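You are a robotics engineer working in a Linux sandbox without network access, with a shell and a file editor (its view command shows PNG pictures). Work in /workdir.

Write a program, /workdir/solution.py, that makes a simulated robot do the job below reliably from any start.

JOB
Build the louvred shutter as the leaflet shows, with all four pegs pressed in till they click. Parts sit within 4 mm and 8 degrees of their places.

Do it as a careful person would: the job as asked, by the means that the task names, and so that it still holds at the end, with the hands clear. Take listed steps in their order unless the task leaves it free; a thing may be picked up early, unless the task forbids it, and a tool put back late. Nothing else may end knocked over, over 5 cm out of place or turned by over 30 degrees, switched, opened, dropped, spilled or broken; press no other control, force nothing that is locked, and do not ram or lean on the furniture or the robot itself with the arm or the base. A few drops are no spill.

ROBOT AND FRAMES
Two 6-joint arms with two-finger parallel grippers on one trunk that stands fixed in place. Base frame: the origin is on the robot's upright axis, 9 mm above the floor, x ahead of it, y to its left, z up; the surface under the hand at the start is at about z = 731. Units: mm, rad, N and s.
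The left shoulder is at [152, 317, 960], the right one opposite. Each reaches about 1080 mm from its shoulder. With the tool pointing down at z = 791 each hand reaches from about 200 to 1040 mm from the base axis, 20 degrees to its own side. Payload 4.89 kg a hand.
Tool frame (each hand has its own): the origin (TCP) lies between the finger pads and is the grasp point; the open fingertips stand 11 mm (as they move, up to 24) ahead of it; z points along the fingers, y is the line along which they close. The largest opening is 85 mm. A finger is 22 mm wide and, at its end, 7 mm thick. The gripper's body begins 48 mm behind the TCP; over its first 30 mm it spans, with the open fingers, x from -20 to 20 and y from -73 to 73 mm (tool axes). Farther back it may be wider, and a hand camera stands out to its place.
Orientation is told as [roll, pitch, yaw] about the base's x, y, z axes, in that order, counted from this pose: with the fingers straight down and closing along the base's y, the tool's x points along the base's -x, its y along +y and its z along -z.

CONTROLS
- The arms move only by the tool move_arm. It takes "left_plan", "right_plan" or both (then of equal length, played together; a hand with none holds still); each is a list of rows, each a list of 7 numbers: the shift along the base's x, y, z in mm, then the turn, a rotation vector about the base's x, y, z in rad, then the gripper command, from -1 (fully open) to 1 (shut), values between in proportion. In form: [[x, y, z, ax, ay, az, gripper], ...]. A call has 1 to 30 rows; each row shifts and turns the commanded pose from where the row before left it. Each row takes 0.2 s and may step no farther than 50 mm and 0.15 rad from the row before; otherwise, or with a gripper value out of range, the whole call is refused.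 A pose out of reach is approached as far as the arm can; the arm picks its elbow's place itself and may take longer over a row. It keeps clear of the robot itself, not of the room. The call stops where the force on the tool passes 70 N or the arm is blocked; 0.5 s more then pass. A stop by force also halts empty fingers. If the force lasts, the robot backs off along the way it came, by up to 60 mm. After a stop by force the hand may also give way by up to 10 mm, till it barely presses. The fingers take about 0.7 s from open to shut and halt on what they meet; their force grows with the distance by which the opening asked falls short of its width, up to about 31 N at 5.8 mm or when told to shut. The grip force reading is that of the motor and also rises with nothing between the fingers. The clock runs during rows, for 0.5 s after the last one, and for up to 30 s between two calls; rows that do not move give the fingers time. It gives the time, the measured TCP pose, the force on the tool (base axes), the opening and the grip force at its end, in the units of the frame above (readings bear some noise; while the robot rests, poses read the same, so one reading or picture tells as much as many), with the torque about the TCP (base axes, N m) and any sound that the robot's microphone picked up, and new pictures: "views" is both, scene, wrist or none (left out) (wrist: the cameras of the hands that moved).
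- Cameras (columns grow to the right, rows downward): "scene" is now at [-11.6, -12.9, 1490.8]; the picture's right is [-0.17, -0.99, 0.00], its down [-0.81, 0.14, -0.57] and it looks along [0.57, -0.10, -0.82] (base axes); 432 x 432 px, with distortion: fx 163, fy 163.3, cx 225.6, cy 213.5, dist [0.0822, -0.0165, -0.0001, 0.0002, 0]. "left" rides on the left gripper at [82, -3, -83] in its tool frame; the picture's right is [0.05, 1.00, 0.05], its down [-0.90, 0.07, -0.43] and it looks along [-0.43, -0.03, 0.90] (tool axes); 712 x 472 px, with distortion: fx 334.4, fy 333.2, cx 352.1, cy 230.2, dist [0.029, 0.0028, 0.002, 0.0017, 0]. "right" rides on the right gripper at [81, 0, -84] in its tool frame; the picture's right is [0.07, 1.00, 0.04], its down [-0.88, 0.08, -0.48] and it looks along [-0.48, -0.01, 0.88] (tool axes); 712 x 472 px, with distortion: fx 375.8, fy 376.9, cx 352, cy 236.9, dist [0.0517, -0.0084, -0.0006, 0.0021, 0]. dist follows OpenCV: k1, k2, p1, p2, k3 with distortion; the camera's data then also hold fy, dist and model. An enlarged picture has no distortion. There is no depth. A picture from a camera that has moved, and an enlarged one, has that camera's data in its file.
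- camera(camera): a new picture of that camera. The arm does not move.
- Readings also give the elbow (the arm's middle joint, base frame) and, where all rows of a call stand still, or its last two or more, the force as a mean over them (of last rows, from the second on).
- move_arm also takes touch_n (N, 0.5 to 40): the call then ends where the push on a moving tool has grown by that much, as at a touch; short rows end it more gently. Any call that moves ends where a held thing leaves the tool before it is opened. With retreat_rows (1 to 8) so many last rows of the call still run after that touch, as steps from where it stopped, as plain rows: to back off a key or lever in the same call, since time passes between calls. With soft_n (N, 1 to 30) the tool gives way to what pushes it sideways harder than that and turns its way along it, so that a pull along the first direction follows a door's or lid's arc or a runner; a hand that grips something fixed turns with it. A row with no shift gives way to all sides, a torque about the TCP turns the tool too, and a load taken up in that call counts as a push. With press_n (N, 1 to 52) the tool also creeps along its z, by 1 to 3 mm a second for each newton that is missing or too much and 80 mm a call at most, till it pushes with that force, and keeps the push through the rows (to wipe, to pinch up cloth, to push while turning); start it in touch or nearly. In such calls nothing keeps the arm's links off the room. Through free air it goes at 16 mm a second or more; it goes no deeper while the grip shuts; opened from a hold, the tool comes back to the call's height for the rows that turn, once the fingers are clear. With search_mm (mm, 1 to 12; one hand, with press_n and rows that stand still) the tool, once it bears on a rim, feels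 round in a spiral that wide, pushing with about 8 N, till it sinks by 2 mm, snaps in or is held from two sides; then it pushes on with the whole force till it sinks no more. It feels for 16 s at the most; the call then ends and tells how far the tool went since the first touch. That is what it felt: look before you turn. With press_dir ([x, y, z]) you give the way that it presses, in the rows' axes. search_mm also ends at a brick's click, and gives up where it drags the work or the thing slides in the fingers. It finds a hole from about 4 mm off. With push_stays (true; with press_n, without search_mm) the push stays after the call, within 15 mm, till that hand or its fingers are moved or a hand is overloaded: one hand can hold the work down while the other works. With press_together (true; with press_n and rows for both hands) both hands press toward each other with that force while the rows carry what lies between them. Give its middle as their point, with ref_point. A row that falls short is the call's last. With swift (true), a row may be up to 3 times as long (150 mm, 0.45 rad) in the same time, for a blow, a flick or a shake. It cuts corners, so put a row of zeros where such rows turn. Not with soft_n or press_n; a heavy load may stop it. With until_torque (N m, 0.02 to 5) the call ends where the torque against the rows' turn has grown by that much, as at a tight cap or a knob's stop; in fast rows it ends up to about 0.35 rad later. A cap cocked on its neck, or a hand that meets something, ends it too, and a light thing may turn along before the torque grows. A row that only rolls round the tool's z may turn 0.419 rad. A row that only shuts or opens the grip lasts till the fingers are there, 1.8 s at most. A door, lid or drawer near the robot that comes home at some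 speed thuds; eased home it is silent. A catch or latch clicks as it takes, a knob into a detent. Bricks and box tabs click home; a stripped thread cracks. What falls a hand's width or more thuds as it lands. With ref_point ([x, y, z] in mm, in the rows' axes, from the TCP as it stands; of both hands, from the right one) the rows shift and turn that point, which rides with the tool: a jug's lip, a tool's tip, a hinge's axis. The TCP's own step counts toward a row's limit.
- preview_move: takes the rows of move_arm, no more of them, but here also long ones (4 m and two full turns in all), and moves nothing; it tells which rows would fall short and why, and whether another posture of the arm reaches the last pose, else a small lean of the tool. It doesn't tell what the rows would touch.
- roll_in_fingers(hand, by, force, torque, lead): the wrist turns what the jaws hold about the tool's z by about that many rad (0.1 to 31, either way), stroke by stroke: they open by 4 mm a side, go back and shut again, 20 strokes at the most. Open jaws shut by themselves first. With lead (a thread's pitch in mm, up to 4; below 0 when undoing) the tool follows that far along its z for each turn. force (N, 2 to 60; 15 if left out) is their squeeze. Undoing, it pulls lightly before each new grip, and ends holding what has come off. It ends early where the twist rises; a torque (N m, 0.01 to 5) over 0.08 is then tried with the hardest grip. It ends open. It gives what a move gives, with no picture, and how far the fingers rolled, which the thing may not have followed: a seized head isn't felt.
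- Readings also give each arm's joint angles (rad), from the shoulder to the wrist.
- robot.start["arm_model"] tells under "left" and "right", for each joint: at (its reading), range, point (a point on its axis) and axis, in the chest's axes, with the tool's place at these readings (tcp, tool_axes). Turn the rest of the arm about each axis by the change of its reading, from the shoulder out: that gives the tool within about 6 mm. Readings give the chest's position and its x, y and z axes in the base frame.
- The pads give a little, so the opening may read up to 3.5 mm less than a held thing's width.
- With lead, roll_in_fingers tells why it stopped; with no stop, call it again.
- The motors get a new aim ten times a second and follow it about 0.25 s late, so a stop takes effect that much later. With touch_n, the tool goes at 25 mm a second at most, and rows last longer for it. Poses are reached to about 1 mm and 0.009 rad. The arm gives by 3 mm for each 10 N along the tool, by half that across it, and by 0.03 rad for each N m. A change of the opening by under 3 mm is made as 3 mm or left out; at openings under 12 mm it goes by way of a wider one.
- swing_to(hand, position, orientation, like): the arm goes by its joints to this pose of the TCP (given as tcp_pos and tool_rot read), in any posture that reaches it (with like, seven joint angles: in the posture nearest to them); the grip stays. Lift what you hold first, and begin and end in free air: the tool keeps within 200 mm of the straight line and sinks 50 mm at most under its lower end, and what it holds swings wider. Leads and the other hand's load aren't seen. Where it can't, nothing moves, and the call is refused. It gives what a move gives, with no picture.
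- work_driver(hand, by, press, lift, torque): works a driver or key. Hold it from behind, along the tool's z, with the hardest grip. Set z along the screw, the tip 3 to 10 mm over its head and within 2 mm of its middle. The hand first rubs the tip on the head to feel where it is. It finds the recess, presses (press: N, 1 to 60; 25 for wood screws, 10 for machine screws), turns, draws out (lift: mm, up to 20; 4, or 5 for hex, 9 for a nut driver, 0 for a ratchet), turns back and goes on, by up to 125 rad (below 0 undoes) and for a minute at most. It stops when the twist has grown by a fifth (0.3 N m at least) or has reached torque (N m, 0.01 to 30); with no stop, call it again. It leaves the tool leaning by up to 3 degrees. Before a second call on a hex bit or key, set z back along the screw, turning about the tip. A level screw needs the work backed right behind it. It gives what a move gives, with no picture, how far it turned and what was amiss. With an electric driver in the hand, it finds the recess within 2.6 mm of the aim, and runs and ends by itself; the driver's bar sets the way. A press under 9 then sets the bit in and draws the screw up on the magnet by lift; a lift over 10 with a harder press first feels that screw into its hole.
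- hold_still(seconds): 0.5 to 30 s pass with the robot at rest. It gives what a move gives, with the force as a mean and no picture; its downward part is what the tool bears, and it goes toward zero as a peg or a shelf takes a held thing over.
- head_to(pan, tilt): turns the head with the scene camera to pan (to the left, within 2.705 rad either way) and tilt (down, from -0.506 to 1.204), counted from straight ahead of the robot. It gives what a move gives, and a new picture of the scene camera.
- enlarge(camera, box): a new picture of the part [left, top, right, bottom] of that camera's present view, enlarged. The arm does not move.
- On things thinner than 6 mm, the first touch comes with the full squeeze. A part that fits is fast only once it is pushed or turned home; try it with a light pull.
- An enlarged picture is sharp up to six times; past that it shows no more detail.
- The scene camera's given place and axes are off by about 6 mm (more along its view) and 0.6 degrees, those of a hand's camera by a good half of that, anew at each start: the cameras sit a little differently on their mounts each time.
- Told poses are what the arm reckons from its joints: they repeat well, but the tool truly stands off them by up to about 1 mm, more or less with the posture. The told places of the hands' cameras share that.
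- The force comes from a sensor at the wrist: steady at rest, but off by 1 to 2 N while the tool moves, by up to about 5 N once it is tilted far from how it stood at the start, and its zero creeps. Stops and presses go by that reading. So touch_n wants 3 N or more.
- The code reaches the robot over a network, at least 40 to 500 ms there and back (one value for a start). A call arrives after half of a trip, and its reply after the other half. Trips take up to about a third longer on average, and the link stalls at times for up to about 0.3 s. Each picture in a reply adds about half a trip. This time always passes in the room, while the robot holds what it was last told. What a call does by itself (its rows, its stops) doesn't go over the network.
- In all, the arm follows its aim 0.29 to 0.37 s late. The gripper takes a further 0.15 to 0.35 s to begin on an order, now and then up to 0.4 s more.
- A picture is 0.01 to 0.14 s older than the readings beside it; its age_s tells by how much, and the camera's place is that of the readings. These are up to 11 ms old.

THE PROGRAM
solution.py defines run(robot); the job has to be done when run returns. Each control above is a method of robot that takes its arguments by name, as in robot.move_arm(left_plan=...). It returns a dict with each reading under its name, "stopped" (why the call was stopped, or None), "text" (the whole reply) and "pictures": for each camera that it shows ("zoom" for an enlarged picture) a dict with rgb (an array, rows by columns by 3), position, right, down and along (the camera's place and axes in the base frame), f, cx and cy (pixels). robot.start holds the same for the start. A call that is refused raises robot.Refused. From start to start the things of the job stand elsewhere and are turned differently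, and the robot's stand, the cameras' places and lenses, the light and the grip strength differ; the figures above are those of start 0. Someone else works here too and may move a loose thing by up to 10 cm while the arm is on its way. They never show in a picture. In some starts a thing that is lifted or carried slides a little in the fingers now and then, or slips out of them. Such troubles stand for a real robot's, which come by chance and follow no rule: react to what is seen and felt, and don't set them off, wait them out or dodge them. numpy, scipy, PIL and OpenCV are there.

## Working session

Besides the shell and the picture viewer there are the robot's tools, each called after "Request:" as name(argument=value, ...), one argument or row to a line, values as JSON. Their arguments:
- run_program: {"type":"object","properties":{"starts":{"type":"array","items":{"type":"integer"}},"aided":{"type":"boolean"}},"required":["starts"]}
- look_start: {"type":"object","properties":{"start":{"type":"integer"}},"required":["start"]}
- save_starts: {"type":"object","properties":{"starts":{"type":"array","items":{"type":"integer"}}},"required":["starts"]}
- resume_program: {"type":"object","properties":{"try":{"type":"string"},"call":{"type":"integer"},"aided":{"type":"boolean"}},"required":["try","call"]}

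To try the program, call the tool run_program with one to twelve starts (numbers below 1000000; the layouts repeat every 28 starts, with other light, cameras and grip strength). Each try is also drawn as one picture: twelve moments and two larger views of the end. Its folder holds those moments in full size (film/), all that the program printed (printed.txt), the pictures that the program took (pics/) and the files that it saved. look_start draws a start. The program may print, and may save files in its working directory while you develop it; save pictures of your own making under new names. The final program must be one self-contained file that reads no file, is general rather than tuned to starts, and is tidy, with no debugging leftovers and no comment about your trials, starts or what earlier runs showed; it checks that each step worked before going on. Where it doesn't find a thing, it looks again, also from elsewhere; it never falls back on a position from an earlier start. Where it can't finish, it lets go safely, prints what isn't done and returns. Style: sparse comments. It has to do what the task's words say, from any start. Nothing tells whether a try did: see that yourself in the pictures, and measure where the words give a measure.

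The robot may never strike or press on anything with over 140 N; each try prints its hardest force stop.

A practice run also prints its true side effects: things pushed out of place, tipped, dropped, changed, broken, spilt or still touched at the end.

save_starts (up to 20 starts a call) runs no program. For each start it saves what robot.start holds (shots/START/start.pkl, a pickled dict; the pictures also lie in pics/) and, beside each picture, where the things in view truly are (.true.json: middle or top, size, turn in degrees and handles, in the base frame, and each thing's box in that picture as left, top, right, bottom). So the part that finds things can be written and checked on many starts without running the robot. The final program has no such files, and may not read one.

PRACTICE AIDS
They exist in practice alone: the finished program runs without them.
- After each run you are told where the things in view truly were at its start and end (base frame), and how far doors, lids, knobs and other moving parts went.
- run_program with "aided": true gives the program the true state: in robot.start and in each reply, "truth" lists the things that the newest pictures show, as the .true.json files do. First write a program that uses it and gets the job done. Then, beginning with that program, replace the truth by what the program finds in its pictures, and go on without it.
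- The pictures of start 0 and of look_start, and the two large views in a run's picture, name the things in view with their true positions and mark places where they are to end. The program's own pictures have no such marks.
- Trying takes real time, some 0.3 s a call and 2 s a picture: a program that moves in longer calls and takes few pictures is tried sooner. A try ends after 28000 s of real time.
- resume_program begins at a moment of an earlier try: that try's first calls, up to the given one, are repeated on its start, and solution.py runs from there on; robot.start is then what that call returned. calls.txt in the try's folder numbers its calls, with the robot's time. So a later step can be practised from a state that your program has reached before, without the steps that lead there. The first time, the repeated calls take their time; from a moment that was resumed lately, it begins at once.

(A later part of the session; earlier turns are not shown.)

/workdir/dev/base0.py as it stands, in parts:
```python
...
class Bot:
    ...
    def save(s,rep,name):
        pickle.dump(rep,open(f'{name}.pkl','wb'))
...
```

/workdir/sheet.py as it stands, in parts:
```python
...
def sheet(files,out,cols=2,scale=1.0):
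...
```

```bash
cd /workdir && head -250 src/80_job.py
```

```text
# ---------------------------------------------------------------------- job

class Job(Scout):
    def effort(self, hand, poses, ways, opening, boxes):
        """The cost of working at each pose and leaving it by its way; infinite where that can't be done."""
        stages = np.array([shift(share * ways) @ poses for share in (0, 0.15, 0.4, 1)])
        reach = hand.linkage.spare_reach(stages).min(0)
        gap = np.where(reach > 0, 60.0, 0.0)
        for stage in stages:
            free = gap > 0
            if free.any():
                gap[free] = np.minimum(gap[free], hand.gap(stage[free], opening, boxes))
        return np.where(gap > 0, 4 * (1 + poses[..., 2, 2]) + 1 / (abs(gap) + 1) + 15 / (abs(reach) + 8), np.inf)

    def taking(self, hand, kind, part):
        """The cost of picking a part up, by flip and grasp. It is higher where the fingers have little play."""
        poses = part.pose @ kind.flips[:, None] @ kind.grasps
        costs = np.full(poses.shape[:2], np.inf)
        for width in set(kind.widths):
            some = np.tile(kind.widths == width, (len(poses), 1))
            for play, surcharge in ((4, 8), (8, 2), (14, 0)):
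                efforts = self.effort(hand, poses[some], upward(poses[some]), width + play, self.obstacles(part))
                costs[some] = np.minimum(costs[some], efforts + surcharge)
                some[some] = np.isfinite(efforts)
        return costs + kind.costs

    def homing(self, hand, kind, seat, grasps):
        """For each grasp: the least cost of bringing the part to a seat, and where to let go, in the seat's axes."""
        goals = (shift(np.outer(kind.shorts, Z))[:, None] @ kind.flips).reshape(-1, 4, 4)
        seat = self.frame.pose @ seat
        costs = self.effort(hand, seat @ goals[:, None] @ grasps, kind.way_out(seat, goals[:, None]), kind.width + 7, self.obstacles())
        costs = self.varied(costs + 1.5 * goals[:, 2, 3:] / kind.shorts.max())
        return costs.min(0), goals[costs.argmin(0)]

    def reaches(self, hand, kind, seat):
        return np.isfinite(self.homing(hand, kind, seat, kind.grasps[kind.widths == kind.width][::3])[0]).any()

    def prospects(self, hand, kind, seat):
        """For each grasp: the cost of going on to a seat, by way of the other hand if need be."""
        marks, fitting = place(inv(kind.grasps), kind.marks), kind.widths == kind.width
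        blind = ~(hand.camera.frames(marks, kind.width) & (marks[..., 0] > -30)).any(1)
        crowding = length(place(kind.grasps, -60 * Z)[:, :2]) < 45
        costs = HANDOVER * (1 if self.reaches(self.other(hand), kind, seat) else 2) + 4.0 * crowding + 7 * fitting
        costs[fitting] = np.minimum(self.homing(hand, kind, seat, kind.grasps[fitting])[0], costs[fitting])
        return costs + 3 * blind

    def in_the_way(self, part):
        return self.over_frame(at(part.pose)) or part.pose[2, 3] > self.table + 40

    def plan_pick(self, kind, seats):
        """Shares the parts among the open seats, and gives hand, part and grasp for the first."""
        parts = self.of_kind(kind.shape)
        if not parts:
            raise Setback(f"no {kind.name} was found")
        taking = self.varied(np.array([[self.taking(hand, kind, part) for part in parts] for hand in self.hands]))
        onward = np.array([[self.prospects(hand, kind, seat) for seat in seats[:len(parts)]] for hand in self.hands])
        table = np.minimum((onward[:, :, None] + taking.min(2)[:, None]).min((0, 3)), 100)
        table[0] = np.where(table[0] < 100, table[0] - [200 * self.in_the_way(part) for part in parts], 1000)
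        p = linear_sum_assignment(table)[1][0]
        costs = taking[:, p] + onward[:, :1]
        h, flip, grasp = np.unravel_index(costs.argmin(), costs.shape)
        if np.isinf(costs.min()):
            rack = self.fixtures.get(RACK)
            if kind is SLATS and rack and rack.boxes()[0].distance(at(parts[p].pose)) < 25:
                self.draw_nearer(rack)
            raise Setback(f"no {kind.name} can be gripped")
        parts[p].pose = parts[p].pose @ kind.flips[flip]
        return self.hands[h], parts[p], grasp

    def close_views(self, camera, shape, pose):
        return [camera.zoom(at(pose), 45) if shape is PEG else camera.look()]

    def roomy_opening(self, hand, poses, width, plays, boxes):
        """The widest opening that leaves about as much room outside the fingers as between them."""
        roomy = (play for play in plays if hand.gap(poses, min(width + play + min(play, 6), WIDEST), boxes).min() > 0)
        return min(width + next(roomy, plays[-1]), WIDEST)

    def grip(self, hand, target, width, way, boxes):
        hand.asked = self.roomy_opening(hand, shift(np.outer((0, 0.1, 0.3, 0.6), way)) @ target, width, (18, 12, 8, 6, 4), boxes)
        hand.way_out = way
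        for aside in np.outer((0, 0.3, -0.3), min(hand.asked - width, 8) * Y):
            hand.line(shift(0.55 * way) @ target @ shift(aside), 10, 3)
            if hand.feel(target @ shift(aside), 5) < (1.8 if width == STRIPS.width else 3.5) or not hand.touched:
                break
        else:
            raise Setback("the fingers met something")
        if hand.touched:
            hand.line(shift(Z) @ hand.pose)
        hand.jaws(0)
        if not -3.5 < hand.opening - width < 2:
            hand.jaws(max(width, hand.opening) + 6)
            raise Setback("the grip missed")

    def pick(self, kind, seats):
        hand, part, g = self.plan_pick(kind, seats)
        grasp, width, boxes = kind.grasps[g], kind.widths[g], self.obstacles(part)
        way = upward(part.pose @ grasp)
        stand_off = shift(way) @ part.pose @ grasp
        opening = self.roomy_opening(hand, stand_off[None], width, (WIDEST, 30, 10), boxes)
        beside = shift(10 * Z) @ stand_off @ shift(np.outer((-40, 40), Y))
        costs = self.effort(hand, beside, 0 * Z, opening, boxes)
        views = []
        for pose in [beside[costs.argmin()]] * int(np.isfinite(costs.min())) + [stand_off]:
            self.go(hand, pose, opening)
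            views += self.close_views(hand.camera, kind.shape, part.pose)
        guesses = [part.pose, *(part.pose @ shift(k * end) for end in kind.shape.ends for k in (9, 18, 27))]
        part.pose, support = best_fit(views, kind.shape, guesses, sliding(kind.shape, part.pose[2, :3], 3), 5, self.boxes(part), 0.6)
        if support < 0.4:
            raise Setback(f"the {kind.name} is not where it was")
        self.grip(hand, part.pose @ grasp, width, way, boxes)
        hand.take(part, width)
        self.loose.remove(part)
        hand.back_out()
        return hand

    def haul(self, part, move):
        """Slides the frame or the rack over the table by one of its rails."""
        for hand in self.laden():
            self.park(hand)
        free = [hand for hand in self.hands if not hand.load]
        if part is self.frame:
            self.view_frame(hands=free)
        elif not self.find_board([self.peer(self.above(at(part.pose), 50), 300, hands=free).look()], RACK, at(part.pose)):
            raise Setback("the rack is not where it was")
        grasps, costs, (width, *_) = HANDLES[part.shape]
        poses = (part.pose @ HALF_TURNS[::3, None] @ grasps).reshape(-1, 4, 4)
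        boxes = [box for box in self.obstacles() if 2 * box.half[:2].min() != width]
        costs = np.tile(costs, 2) + [sum(self.effort(hand, shift(k * move) @ poses, 60 * Z, width + 12, boxes * (1 - k)) for k in (0, 1))
                                     for hand in free]
        if np.isinf(costs.min()):
            raise Setback("no rail can be gripped")
        h, k = np.unravel_index(costs.argmin(), costs.shape)
        hand = free[h]
        self.go(hand, shift(60 * Z) @ poses[k], width + 18)
        self.grip(hand, poses[k], width, 60 * Z, boxes)
        start = at(hand.pose)
        hand.feel(shift(move) @ hand.pose, 20)
        move = (at(hand.pose) - start) * (1, 1, 0)
        part.pose, self.hauled[part] = shift(move) @ part.pose, self.hauled.get(part, 0) + move
        hand.jaws(width + 12)
        hand.back_out()

    def draw_nearer(self, part):
        toward = min((hand.linkage.shoulder - at(part.pose) for hand in self.hands), key=length) * (1, 1, 0)
        moves = turn(Z, (0, 0.3, -0.3, 0.6, -0.6))[:, :3, :3] @ unit(toward) * 40
        rims = place(shift(moves) @ part.pose, part.shape.hull)
        free = clearance(rims, np.zeros(rims.shape[1]), self.boxes(part, *self.loose, *self.built)) > 3
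        if free.any() and length(self.hauled.get(part, 0 * X)) < 100:
            self.haul(part, moves[free.argmax()])

    def measure_hold(self, hand, views):
        """Finds how the part sits in the fingers, from the views of this hand and the other."""
        shape, closing, others = hand.load, hand.hold[1, :3], self.boxes()
        pose, support = best_fit(views, shape, hand.pose @ SLIDES @ hand.hold, sliding(shape, closing, 8, 1.5), 7, others)
        if support < 0.3:
            raise Setback("the part does not show in the fingers")
        hand.hold = inv(hand.pose) @ fit(views[:1], shape, pose, sliding(shape, closing, 0.6, 0.3), 3, others)[0]

    def check_hold(self, hand, doubted=False):
        """Looks at the held part, and has the other hand look too if it seems to have slid."""
        shape, thought = hand.load, hand.pose @ hand.hold
        views = self.close_views(hand.camera, shape, thought)
        pose, support = fit(views, shape, thought, sliding(shape, hand.hold[1, :3], 1.5), 4, self.boxes())
        if not doubted and support > 0.5 and length(place(pose, shape.hull) - place(thought, shape.hull)).max() < 3:
            hand.hold = inv(hand.pose) @ pose
            return views
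        witness, closing = self.other(hand), hand.pose[:3, 1]
        sight = closing * np.sign(closing[:2] @ (at(thought) - witness.linkage.shoulder)[:2]) - 0.7 * Z
        try:
            second = self.close_views(self.peer(at(thought), 300, sight, hands=[witness]), shape, thought)
        except OutOfSight:
            second = [self.scene.zoom(at(thought), 150)]
        self.measure_hold(hand, views + second)
        self.park(witness)
        return views

    def plan_handover(self, giver, kind, seat):
        """Gives the part's pose, and flip and grasp for the other hand."""
        taker, backs = self.other(giver), shift(np.outer((0, -15, -35, -60), Z))
        grasps = (kind.flips[:, None] @ kind.grasps).reshape(-1, 4, 4)
        widths = np.tile(kind.widths, len(kind.flips))
        costs = np.tile(kind.costs + self.prospects(taker, kind, seat), len(kind.flips))
        body = [box.moved(inv(giver.hold) @ back) for box in (*hand_boxes(giver.width), *hand_boxes(giver.width + 8), CAMERA_BODY) for back in backs[::2]]
        for width in set(widths):
            points, radii = hand_spheres(width + 12)
            room = clearance(place(grasps[widths == width] @ backs[:, None], points), radii, body).min(0)
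            costs[widths == width] += np.where(room > 3, 15 / np.maximum(room, 1), np.inf)
        costs[(widths == giver.width) & (widths != kind.width)] = np.inf
        best = np.argsort(costs)[:80]
        angles = grid(np.arange(-0.9, 0.7, 0.3), giver.linkage.side * np.arange(-1.0, -0.3, 0.2), np.arange(-2.8, 2.9, 0.35))
        spots = [np.array((x, y, self.table + z)) for x in (650, 780) for y in (-250, 0, 250) for z in (130, 200)]
        poses = np.concatenate([self.attitudes(giver, spot, angles) @ giver.hold for spot in spots])
        poses[:, :3, 3] = np.repeat(spots, len(angles), 0)
        poses = poses[giver.linkage.spare_reach(poses @ inv(giver.hold) @ backs[::3, None]).min(0) > 5]
        gives, takes = poses @ inv(giver.hold), poses[:, None] @ grasps[best]
        total = costs[best] + (4 * (1 + gives[:, 2, 2]) ** 2 + poses[:, 2, 3] / 70)[:, None] + 4 * (1 + takes[..., 2, 2]) ** 2
        total += 2 * taker.linkage.side * takes[..., 1, 2] + self.over_frame(at(poses))[:, None]
        total[taker.linkage.spare_reach(takes @ backs[::3, None, None]).min(0) < 5] = np.inf
        order = np.argsort(self.varied(total), None)[:np.isfinite(total).sum()]
        for i, j in zip(*np.unravel_index(np.r_[order[:400], order[400::len(order) // 400 + 1]], total.shape)):
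            if giver.gap(gives[i] @ backs, giver.width, self.obstacles(), True).min() > 15 \
                    and taker.gap(takes[i, j] @ backs, widths[best[j]] + 18, self.obstacles() + giver.arm_boxes(gives[i])).min() > 15:
                return poses[i], *divmod(best[j], len(kind.grasps))
        raise Setback(f"the {kind.name} can't be handed over")

    def hand_over(self, giver, kind, seat):
        taker = self.other(giver)
        pose, flip, g = self.plan_handover(giver, kind, seat)
        self.go(giver, pose @ inv(giver.hold))
        giver.hold = giver.hold @ kind.flips[flip]
        target = giver.pose @ giver.hold @ kind.grasps[g]
        way = -60 * target[:3, 2]
        taker.asked = kind.widths[g] + 18
        self.travel(taker, shift(way) @ target)
        self.measure_hold(giver, [view for hand in (giver, taker) for view in self.close_views(hand.camera, kind.shape, pose)])
        self.grip(taker, giver.pose @ giver.hold @ kind.grasps[g], kind.widths[g], way, giver.blinds())
        taker.take(Part(kind.shape, giver.pose @ giver.hold), kind.widths[g])
        taker.way_out, giver.way_out = None, -60 * giver.pose[:3, 2]
        giver.release(10)
        giver.back_out()
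        return taker

    def lay_down(self, hand, seats):
        """Lays a badly held peg on a bare board and picks again. Gives the hand that then has it, or None."""
        for board in self.fixtures.keys() & (RACK, TRAY):
            spot = self.above(at(self.fixtures[board].pose), 18.5)
            lying = shift(spot) @ headings(0, 20, 100, heading(hand.linkage.shoulder - spot)) @ turn(Y, np.pi / 2)
            poses = (lying[:, None] @ PEGS.flips @ inv(hand.hold)).reshape(-1, 4, 4)
            costs = self.effort(hand, poses, 60 * Z, hand.width + 10, self.obstacles())
            if np.isfinite(costs.min()) and all(length(at(part.pose) - spot) > 55 for part in self.loose):
                self.go(hand, shift(40 * Z) @ poses[costs.argmin()])
                hand.way_out = 60 * Z
                hand.feel(poses[costs.argmin()])
                self.loose.append(Part(PEG, hand.pose @ hand.hold))
                hand.release(10)
                hand.back_out()
                return self.pick(PEGS, seats)
        return None

    def ease_in(self, hand, seat, goal, end, brink, bite, aside):
        """Leads a part that barely fits between two stops in by one end, sets that to its stop and lowers the other."""
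        flip = shift(-at(goal)) @ goal @ inv(hand.hold)

        def leaning(lead, along, short):
            return seat @ shift(along * lead + aside + short * Z) @ turn(np.cross(Z, lead), bite / length(end)) @ flip

        def merit(lead):
            return min(hand.linkage.spare_reach(leaning(lead, -3, brink)), 5) + lead @ flip[:3, 0]

        lead = max((unit(end), -unit(end)), key=merit)
```

```bash
cd /workdir && tail -n +251 src/80_job.py
```

```text
        hand.line(leaning(lead, -3, brink + bite + 5), 10)
        level = seat @ shift(0.5 * lead + aside + max(brink - bite - 1, goal[2, 3]) * Z) @ flip
        return hand.feel(leaning(lead, -3, brink), 5) < 4 and hand.feel(leaning(lead, 1.2, brink), 6) < 3 and hand.feel(level, 8) < 4

    def lower(self, hand, seat, goal, force):
        """Gives the distance from its seat at which the held part stopped."""
        return hand.feel(seat @ goal @ inv(hand.hold), force) + goal[2, 3]

    def insert_slat(self, hand, frame, seat, goal):
        seat = frame @ seat @ shift(-0.7 * X)  # a seated slat leans on one wall of its slot
        if not self.ease_in(hand, seat, goal, 88 * Y, 44.5, 6, 0 * X) or self.lower(hand, seat, goal, 10) > 34:
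            return False
        self.check_hold(hand)
        return place(inv(seat) @ hand.pose @ hand.hold, (-88 * Y, 88 * Y))[:, 2].max() < 38

    def insert_strip(self, hand, frame, seat, goal):
        inward = -np.sign(seat[1, 3]) * Y
        return self.ease_in(hand, frame @ seat, goal, 135 * X, 4.5, 4.5, 2 * inward) and self.lower(hand, frame @ seat, goal, 10) < 7

    def insert_peg(self, hand, frame, seat, goal):
        """Feels with the peg's tip for the strip's hole, and draws that over the frame's hole if it isn't there."""
        strip = min((part for part in self.built if part.shape is STRIP), key=lambda part: length(at(part.pose) - at(seat)))
        hole, views = seat[0, 3] * X, self.close_views(hand.camera, PEG, hand.pose @ hand.hold)
        seen, support = fit(views, STRIP, frame @ strip.pose, sliding(STRIP, Z, 1), 2.5, self.boxes(strip) + hand.carried())
        frame = shift(place(seen, hole) - place(frame @ strip.pose, hole)) @ frame if support > 0.3 else frame
        clear, entered = shift(np.outer((28, 17), Z) - at(goal)) @ goal
        for probe in PROBES:
            upper = frame @ shift(place(strip.pose, hole) + Z + probe)
            hand.line(upper @ clear @ inv(hand.hold), 10)
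            if self.lower(hand, upper, entered, 4) < 21:
                break
            hand.line(upper @ clear @ inv(hand.hold), 10)
        else:
            return False
        off = (at(seat) - place(strip.pose, hole)) * (1, 1, 0)
        if length(off) > 1.5 or self.setbacks > 1:
            upper = upper @ shift(off - 0.8 * unit(off) + self.dither())
            self.lower(hand, upper, entered, 5)
        return self.lower(hand, upper, goal, 5) < 18

    def regrip(self, hand, kind, seats):
        """A peg that is handed over goes from head to stem or from stem to head; where that won't do, it is laid down."""
        if kind is not PEGS:
            lay = False
        elif hand.width == kind.width:
            lay = self.reaches(hand, kind, seats[0])
        else:
            lay = hand.width == PEG_LENGTH or not self.reaches(self.other(hand), kind, seats[0])
        return (lay and self.lay_down(hand, seats)) or self.hand_over(hand, kind, seats[0])

    def bring(self, kind, seats):
        again = bool(self.laden())
        hand = self.laden()[0] if again else self.pick(kind, seats)
        for passes in range(4):
            if hand.width == kind.width:
                self.check_hold(hand, again and not passes)
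                (cost,), (goal,) = self.homing(hand, kind, seats[0], inv(hand.hold)[None])
                if np.isfinite(cost):
                    break
            if passes == 3:
                if min(length(at(self.frame.pose @ seats[0]) - other.linkage.shoulder) for other in self.hands) > 750:
                    self.draw_nearer(self.frame)
                raise Setback(f"the {kind.name}'s place is out of reach")
            hand = self.regrip(hand, kind, seats)
        beside = -0.5 * at(seats[0]) * Y * (kind is STRIPS)  # a strip right above its rail would hide it
        self.go(hand, self.frame.pose @ seats[0] @ shift(beside + kind.hover * Z - at(goal)) @ goal @ inv(hand.hold) @ shift(-20 * Z))
        views = self.check_hold(hand)
        frame = self.check_frame([hand.camera.look()] if kind is PEGS else views) @ shift(self.dither())
        hand.way_out = kind.way_out(frame @ seats[0], goal)
        if not {SLATS: self.insert_slat, STRIPS: self.insert_strip, PEGS: self.insert_peg}[kind](hand, frame, seats[0], goal):
            raise Setback(f"the {kind.name} did not go in")
        hand.release(7)
        hand.back_out()

    def sitting(self, kind, seat):
        """The pose, in the frame's axes, of the part that a look shows in a seat, or None. One that lies askew there counts as loose."""
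        if kind is SLATS:
            views, frame = self.view_frame(0.8 * seat[0, 3], 255, 0.25 * X - Z)
            shape, offsets, spread = SLAT, grid((0,), (0,), (0,)), (0.5, FIXED, 4, 0.05, 0.01, 0.005)
        elif kind is STRIPS:
            views, frame = self.view_frame()
            shape, offsets, spread = LAID_STRIP, grid((0, -6, 6), (0, -6, 6), (0,)), (2, 2, 1, 0.01, 0.01, 0.02)
        else:
            frame = self.view_frame()[1]
            views = self.close_views(self.peer(place(frame @ seat, 15 * Z), 220, (0.6, 0, -1)), PEG, frame @ seat)
            shape, offsets, spread = PEG, grid((0,), (0,), range(0, 19, 3)), (1.5, 1.5, 4, 0.05, 0.05, FIXED)
        pose, support = best_fit(views, shape, frame @ seat @ shift(offsets), spread, 4, self.boxes(), 0.85)
        if support < 0.55:
            return None
        off = place(inv(frame) @ pose, kind.marks) - place(seat, kind.marks)
        if length(off[:, :2]).max() < 6 if kind is PEGS else length(off).max() < 3.5:
            return inv(frame) @ pose
        if fit(views, kind.shape, pose, spread, 2, self.boxes())[1] > 0.5:
            self.loose.append(Part(kind.shape, pose))
        return None

    def press(self, peg):
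        """Pushes a peg that stands in its hole home with the shut fingertips."""
        home = self.frame.pose @ shift(np.r_[place(peg, 15 * Z)[:2], PEGS.seats[0, 2, 3]])
        poses = (home @ PEGS.flips[:, None] @ PRESSES).reshape(-1, 4, 4)
        costs = self.varied(np.array([self.effort(hand, poses, 40 * Z, 0, self.obstacles())
                                      + 0.1 * abs(hand.linkage.posture(poses)[:, 5]) + length(at(hand.pose) - at(home)) / 5000
                                      for hand in self.hands]))
        if np.isinf(costs.min()):
            raise Setback("the peg's head is out of reach")
        h, k = np.unravel_index(costs.argmin(), costs.shape)
        hand = self.hands[h]
        self.go(hand, shift(35 * Z) @ poses[k], 0)
        hand.way_out = 40 * Z
        if hand.feel(shift(-3 * Z) @ poses[k]) > 24 or not hand.touched:
            raise Setback("the peg's head is not where it should be")
        clicked = "snap" in str(hand.play(hand.pose[None], 14, press_n=52, press_dir=[0, 0, -1]).get("heard"))
        hand.line(shift(20 * Z) @ hand.pose, 5)
        if not clicked and (not self.setbacks or hand.feel(shift(-3 * Z) @ poses[k]) > 6):
            raise Setback("the peg did not click")
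        hand.back_out()

    def regroup(self):
        for hand in self.hands:
            if not hand.load and hand.asked == 0 and hand.opening > 1:
                hand.jaws(hand.opening + 8)
            hand.back_out()
        try:
            self.view_frame()
        except Setback:
            pose, support = self.spot_frame(self.overview())
            if support > 0.35:
                self.frame.pose = flat_pose(self.above(at(pose), 0), heading(pose[:3, 0] * (pose[:3, 0] @ self.frame.pose[:3, 0])))
            self.view_frame()

    def recheck_slats(self):
        """Makes sure that no slat has left its slot."""
        (view,), frame = self.view_frame()
        for slat in list(self.built):
            points = place(frame @ slat.pose, np.outer(range(-60, 61, 5), Y))
            points = points[view.sees(points)]
            if len(points) > 10 and teal(view.sample(view.project(points))).mean() < 0.2:
                self.built.remove(slat)

    def recheck_strips(self):
        """Makes sure that the strips which no peg holds yet still lie in their places."""
        for seat in STRIPS.seats:
            there = [part for part in self.built if abs(part.pose[1, 3] - seat[1, 3]) < 10]
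            if len(there) == 1:
                self.built.remove(there[0])
                pose = self.sitting(STRIPS, seat)
                self.built += [] if pose is None else [Part(STRIP, pose)]

    def next_seats(self):
        kind = next(kind for kind in KINDS if self.open_seats(kind))
        return kind, self.open_seats(kind)

    def take_stock(self):
        """Looks at how things stand after a setback. Gives the pose of a part that already is in the next seat, or None."""
        self.regroup()
        if self.laden():
            return None
        kind, (seat, *_) = self.next_seats()
        self.forget(kind.shape)
        pose = self.sitting(kind, seat)
        if kind is PEGS and pose is None and self.setbacks > 1:
            self.recheck_strips()
        if kind is PEGS and pose is not None and self.setbacks % 4 == 0 and pose[2, 3] > seat[2, 3] + 8:
            self.loose.append(Part(PEG, self.frame.pose @ pose))
            return None
        return pose

    def fill(self):
        """Gets a part into the next open seat."""
        if len(self.built) == len(SLATS.seats) and not self.setbacks:
            self.recheck_slats()
        pose = self.take_stock() if self.setbacks else None
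        kind, seats = self.next_seats()
        if pose is None:
            if len(seats) == len(kind.seats) and not self.setbacks:
                self.forget(kind.shape)
            if not self.laden() and self.missing(kind.shape) > 0:
                self.find(kind.shape)
            self.bring(kind, seats)
            pose = self.sitting(kind, seats[0])
        if pose is None:
            raise Setback(f"the {kind.name} does not sit in its place")
        if kind is PEGS:
            self.press(pose)
        self.built.append(Part(kind.shape, pose if kind is STRIPS else seats[0]))

    def persist(self, step, *args):
        for self.setbacks in range(10):
            try:
                return step(*args)
            except (Setback, self.robot.Refused) as setback:
                reason = str(setback)
        raise GiveUp(reason)

    def withdraw(self):
        """Sets down whatever is still held and takes the hands away."""
        for hand in self.hands:
            hand.back_out()
            if hand.load:
                top = hand.pose
                hand.feel(shift((self.table - hand.pose[2, 3]) * Z) @ top)
                hand.way_out = at(top) - at(hand.pose)
                hand.release(10)
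                hand.back_out()
        for hand in self.hands:
            self.park(hand)

    def put_back(self):
        for part, moved in self.hauled.items():
            if length(moved) > 10:
                self.regroup()
                self.haul(part, -moved)


def run(robot):
    job = Job(robot)
    try:
        job.persist(job.survey)
        for _ in range(20):
            if any(map(job.open_seats, KINDS)):
                job.persist(job.fill)
        job.persist(job.put_back)
    except GiveUp as reason:
        print(f"Stopped: {reason}.")
    for kind in KINDS:
        if job.open_seats(kind):
            print(f"Not done: {len(job.open_seats(kind))} of the {len(kind.seats)} {kind.name}s.")
    try:
        job.persist(job.withdraw)
    except GiveUp as reason:
        print(f"The hands are not clear: {reason}.")
```

```bash
cd /workdir && python3 -c "
from PIL import Image
import glob
fs=sorted(glob.glob('runs/022_start337/pics/*.png'))
ims=[Image.open(f).resize((648,648)) for f in fs]
W=Image.new('RGB',(1296,1296))
for i,im in enumerate(ims): W.paste(im,((i%2)*648,(i//2)*648))
W.save('v/a.png')
print(fs)
"; cat runs/022_start337/calls.txt | head; ls runs/020_start337; head -30 runs/020_start337/log.txt
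```

```text
['runs/022_start337/pics/005_scene.png', 'runs/022_start337/pics/006_scene.png', 'runs/022_start337/pics/007_scene.png', 'runs/022_start337/pics/008_scene.png']
1 1.4 s head_to
2 4.5 s move_arm
3 7.4 s move_arm
4 9.8 s head_to
5 12.3 s head_to
6 16.3 s head_to
7 18.8 s head_to
calls.txt
film
film.png
log.txt
pics
printed.txt
solution.py
[3 7s r6]   ! right stopped in row 6 (right hand): the arm was blocked (forearm on something outside); the commanded pose is now the measured one ['the right forearm leant on something, up to 98 N', 'hardest press of base, trunk or arm so far: 40 N', 'stops so far: 1'] F [0.8, -0.7, 0.2] op 85.3
[3 7s r6] SETBACK travel stopped in row 6 (right hand): the arm was blocked (forearm on something outside); the commanded pose is now the measured one
[5 12s r10]   ! right stopped in row 3 (right hand): the arm was blocked (forearm on something outside); the commanded pose is now the measured one ['the right forearm leant on something, up to 47 N', 'hardest press of base, trunk or arm so far: 40 N', 'stops so far: 2'] F [1.0, -0.5, -0.1] op 85.3
[5 12s r10] SETBACK travel stopped in row 3 (right hand): the arm was blocked (forearm on something outside); the commanded pose is now the measured one
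[7 16s r14]   ! right stopped in row 3 (right hand): the arm was blocked (forearm on something outside); the commanded pose is now the measured one ['the right forearm leant on something, up to 77 N', 'hardest press of base, trunk or arm so far: 67 N', 'stops so far: 3'] F [0.5, 0.6, 0.3] op 85.3
[7 16s r14] SETBACK travel stopped in row 3 (right hand): the arm was blocked (forearm on something outside); the commanded pose is now the measured one
[9 20s r17]   ! right stopped in row 3 (right hand): the arm was blocked; the commanded pose is now the measured one ['the right forearm leant on something, up to 29 N', 'hardest press of base, trunk or arm so far: 67 N', 'stops so far: 4'] F [0.4, 0.7, 0.1] op 85.3
[9 20s r17] SETBACK travel stopped in row 3 (right hand): the arm was blocked; the commanded pose is now the measured one
[11 24s r21]   ! right stopped in row 4 (right hand): the arm was blocked; the commanded pose is now the measured one ['the right forearm leant on something, up to 51 N', 'hardest press of base, trunk or arm so far: 67 N', 'stops so far: 5'] F [1.2, 0.1, 0.1] op 85.3
[11 24s r21] SETBACK travel stopped in row 4 (right hand): the arm was blocked; the commanded pose is now the measured one
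[13 27s r24]   ! right stopped in row 4 (right hand): the arm was blocked; the commanded pose is now the measured one ['the right forearm leant on something, up to 34 N', 'hardest press of base, trunk or arm so far: 67 N', 'stops so far: 6'] F [0.2, 0.1, 0.1] op 85.3
[13 27s r24] SETBACK travel stopped in row 4 (right hand): the arm was blocked; the commanded pose is now the measured one
[15 31s r27]   ! right stopped in row 3 (right hand): the arm was blocked; the commanded pose is now the measured one ['the right forearm leant on something, up to 33 N', 'hardest press of base, trunk or arm so far: 67 N', 'stops so far: 7'] F [0.4, -0.2, 0.3] op 85.3
[15 31s r27] SETBACK travel stopped in row 3 (right hand): the arm was blocked; the commanded pose is now the measured one
[17 34s r30]   ! right stopped in row 4 (right hand): the arm was blocked; the commanded pose is now the measured one ['the right forearm leant on something, up to 43 N', 'hardest press of base, trunk or arm so far: 67 N', 'stops so far: 8'] F [0.7, 1.1, -0.4] op 85.3
[17 34s r30] SETBACK travel stopped in row 4 (right hand): the arm was blocked; the commanded pose is now the measured one
[19 38s r34]   ! right stopped in row 3 (right hand): the arm was blocked (forearm on something outside); the commanded pose is now the measured one ['the right forearm leant on something, up to 38 N', 'hardest press of base, trunk or arm so far: 67 N', 'stops so far: 9'] F [0.2, 0.2, -0.2] op 85.3
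[19 38s r34] SETBACK travel stopped in row 3 (right hand): the arm was blocked (forearm on something outside); the commanded pose is now the measured one
[21 42s r37]   ! right stopped in row 4 (right hand): the arm was blocked; the commanded pose is now the measured one ['the right forearm leant on something, up to 24 N', 'hardest press of base, trunk or arm so far: 67 N', 'stops so far: 10'] F [0.5, 0.9, 0.2] op 85.3
[21 42s r37] SETBACK travel stopped in row 4 (right hand): the arm was blocked; the commanded pose is now the measured one
[22 44s r39]   ! right stopped in row 3 (right hand): the arm was blocked (forearm on something outside); the commanded pose is now the measured one ['the right forearm leant on something, up to 29 N', 'hardest press of base, trunk or arm so far: 67 N', 'stops so far: 11'] F [0.7, 0.8, 0.7] op 85.3
[22 44s r39] SETBACK travel stopped in row 3 (right hand): the arm was blocked (forearm on something outside); the commanded pose is now the measured one
[23 46s r42]   ! right stopped in row 6 (right hand): the arm was blocked; the commanded pose is now the measured one ['the right forearm leant on something, up to 19 N', 'hardest press of base, trunk or arm so far: 67 N', 'stops so far: 12'] F [1.0, -0.4, 0.1] op 85.3
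[23 46s r42] SETBACK travel stopped in row 6 (right hand): the arm was blocked; the commanded pose is now the measured one
[23 46s r42] end
```

View /workdir/v/a.png

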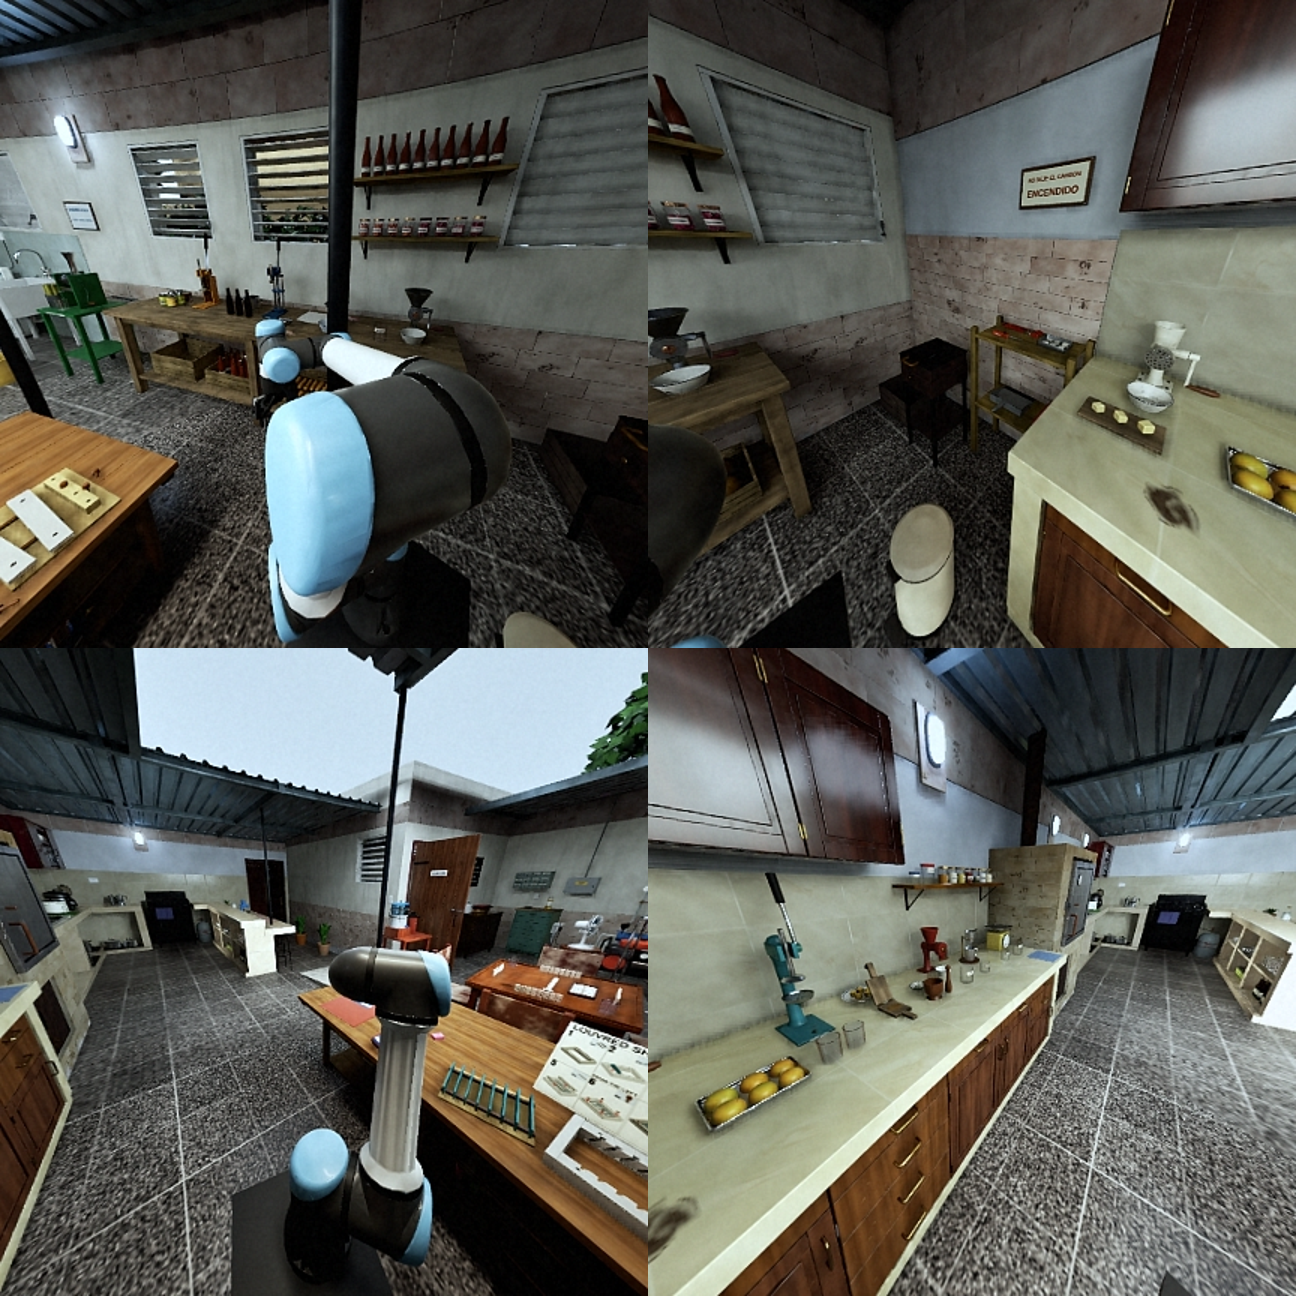

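```bash
cd /workdir; ls shots | tr '\n' ' '; ls shots/57 shots/57/pics; cat sheet.py dev/sheet.py 2>/dev/null | head -30; cat runs/022_start337/pics/005_scene.json
```

```text
0 1 10 1000 1001 1002 102 107 11 12 13 14 149 15 153 155 158 16 17 177 18 183 186 19 2 20 205 21 22 23 24 25 26 27 28 29 3 30 337 35 37 4 41 43 44 46 48 5 51 56 57 58 6 65 69 7 71 74 76 79 8 9 93 97 99 shots/57:
pics
start.pkl

shots/57/pics:
000_left.json
000_left.png
000_left.true.json
000_right.json
000_right.png
000_right.true.json
000_scene.json
000_scene.png
000_scene.true.json
import cv2,sys,numpy as np
def sheet(files,out,cols=2,scale=1.0):
    ims=[cv2.imread(f) if isinstance(f,str) else f for f in files]
    h=max(i.shape[0] for i in ims); w=max(i.shape[1] for i in ims)
    rows=(len(ims)+cols-1)//cols
    S=np.zeros((rows*h,cols*w,3),np.uint8)
    for k,i in enumerate(ims):
        S[(k//cols)*h:(k//cols)*h+i.shape[0],(k%cols)*w:(k%cols)*w+i.shape[1]]=i
    if scale!=1: S=cv2.resize(S,None,fx=scale,fy=scale,interpolation=cv2.INTER_AREA if scale<1 else cv2.INTER_CUBIC)
    cv2.imwrite(out,S)
if __name__=='__main__':
    sheet(sys.argv[4:],sys.argv[1],int(sys.argv[2]),float(sys.argv[3]))
{"position": [-32.8, -83.0, 1545.4], "right": [-0.8419, -0.5397, 0.0], "down": [-0.1862, 0.2904, -0.9386], "along": [0.5065, -0.7902, -0.3449], "f": 162.8, "cx": 218.8, "cy": 212.5, "fy": 162.4, "dist": [0.0671, -0.0004, -0.0006, -0.0001, 0], "model": "radial", "age_s": 0.038}
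```

```bash
cd /workdir && python3 -c "
import cv2,numpy as np,json
from sheet import sheet
ims=[]
for n in range(28):
    im=cv2.imread(f'shots/{n}/pics/000_scene.png')
    cv2.putText(im,str(n),(5,25),0,1,(0,255,255),2)
    ims.append(im[:330])
sheet(ims[:16],'v/a.png',4)
sheet(ims[16:],'v/b.png',4)
"; cat shots/57/pics/000_scene.true.json | head -60
```

```text
{"time_s": 0.0, "things": [{"name": "white shutter frame", "centre": [887.0, 226.0, 754.0], "size": [320.0, 240.0, 46.0], "yaw": -79.0, "tilt": 0, "foot_top_z": [731.0, 777.0], "box": [201, 176, 267, 215]}, {"name": "teal slat", "centre": [715.0, 670.0, 761.0], "size": [6.0, 176.0, 40.0], "yaw": 121.0, "tilt": 0, "foot_top_z": [741.0, 781.0], "box": [142, 185, 145, 212]}, {"name": "teal slat", "centre": [734.0, 639.0, 761.0], "size": [6.0, 176.0, 40.0], "yaw": 121.0, "tilt": 0, "foot_top_z": [741.0, 781.0], "box": [149, 184, 152, 211]}, {"name": "teal slat", "centre": [752.0, 609.0, 761.0], "size": [6.0, 176.0, 40.0], "yaw": 121.0, "tilt": 0, "foot_top_z": [741.0, 781.0], "box": [156, 183, 160, 209]}, {"name": "teal slat", "centre": [771.0, 578.0, 761.0], "size": [6.0, 176.0, 40.0], "yaw": 121.0, "tilt": 0, "foot_top_z": [741.0, 781.0], "box": [162, 182, 167, 209]}, {"name": "teal slat", "centre": [789.0, 547.0, 761.0], "size": [6.0, 176.0, 40.0], "yaw": 121.0, "tilt": 0, "foot_top_z": [741.0, 781.0], "box": [169, 181, 175, 207]}, {"name": "teal slat", "centre": [808.0, 516.0, 761.0], "size": [6.0, 176.0, 40.0], "yaw": 121.0, "tilt": 0, "foot_top_z": [741.0, 781.0], "box": [175, 180, 182, 206]}, {"name": "teal slat", "centre": [826.0, 485.0, 761.0], "size": [6.0, 176.0, 40.0], "yaw": 121.0, "tilt": 0, "foot_top_z": [741.0, 781.0], "box": [183, 179, 188, 205]}, {"name": "teal slat", "centre": [844.0, 454.0, 761.0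], "size": [6.0, 176.0, 40.0], "yaw": 121.0, "tilt": 0, "foot_top_z": [741.0, 781.0], "box": [189, 179, 196, 204]}, {"name": "white cover strip", "centre": [910.0, -16.0, 755.0], "size": [270.0, 40.0, 12.0], "yaw": -168.0, "tilt": 0, "foot_top_z": [749.0, 761.0], "box": [276, 183, 290, 220]}, {"name": "white cover strip", "centre": [914.0, -89.0, 755.0], "size": [270.0, 40.0, 12.0], "yaw": -175.0, "tilt": 0, "foot_top_z": [749.0, 761.0], "box": [292, 185, 303, 223]}, {"name": "wooden peg", "centre": [968.0, -214.0, 739.0], "size": [16.0, 16.0, 38.0], "yaw": -99.0, "tilt": 90, "foot_top_z": [728.0, 749.0]}, {"name": "wooden peg", "centre": [901.0, -178.0, 762.0], "size": [16.0, 16.0, 38.0], "yaw": -23.0, "tilt": 2, "foot_top_z": [742.0, 782.0]}, {"name": "wooden peg", "centre": [963.0, -148.0, 762.0], "size": [16.0, 16.0, 38.0], "yaw": -58.0, "tilt": 0, "foot_top_z": [743.0, 781.0]}, {"name": "slat board", "centre": [780.0, 562.0, 743.0], "size": [278.0, 210.0, 24.0], "yaw": -59.0, "tilt": 0, "foot_top_z": [731.0, 755.0], "box": [141, 182, 198, 216]}]}
```

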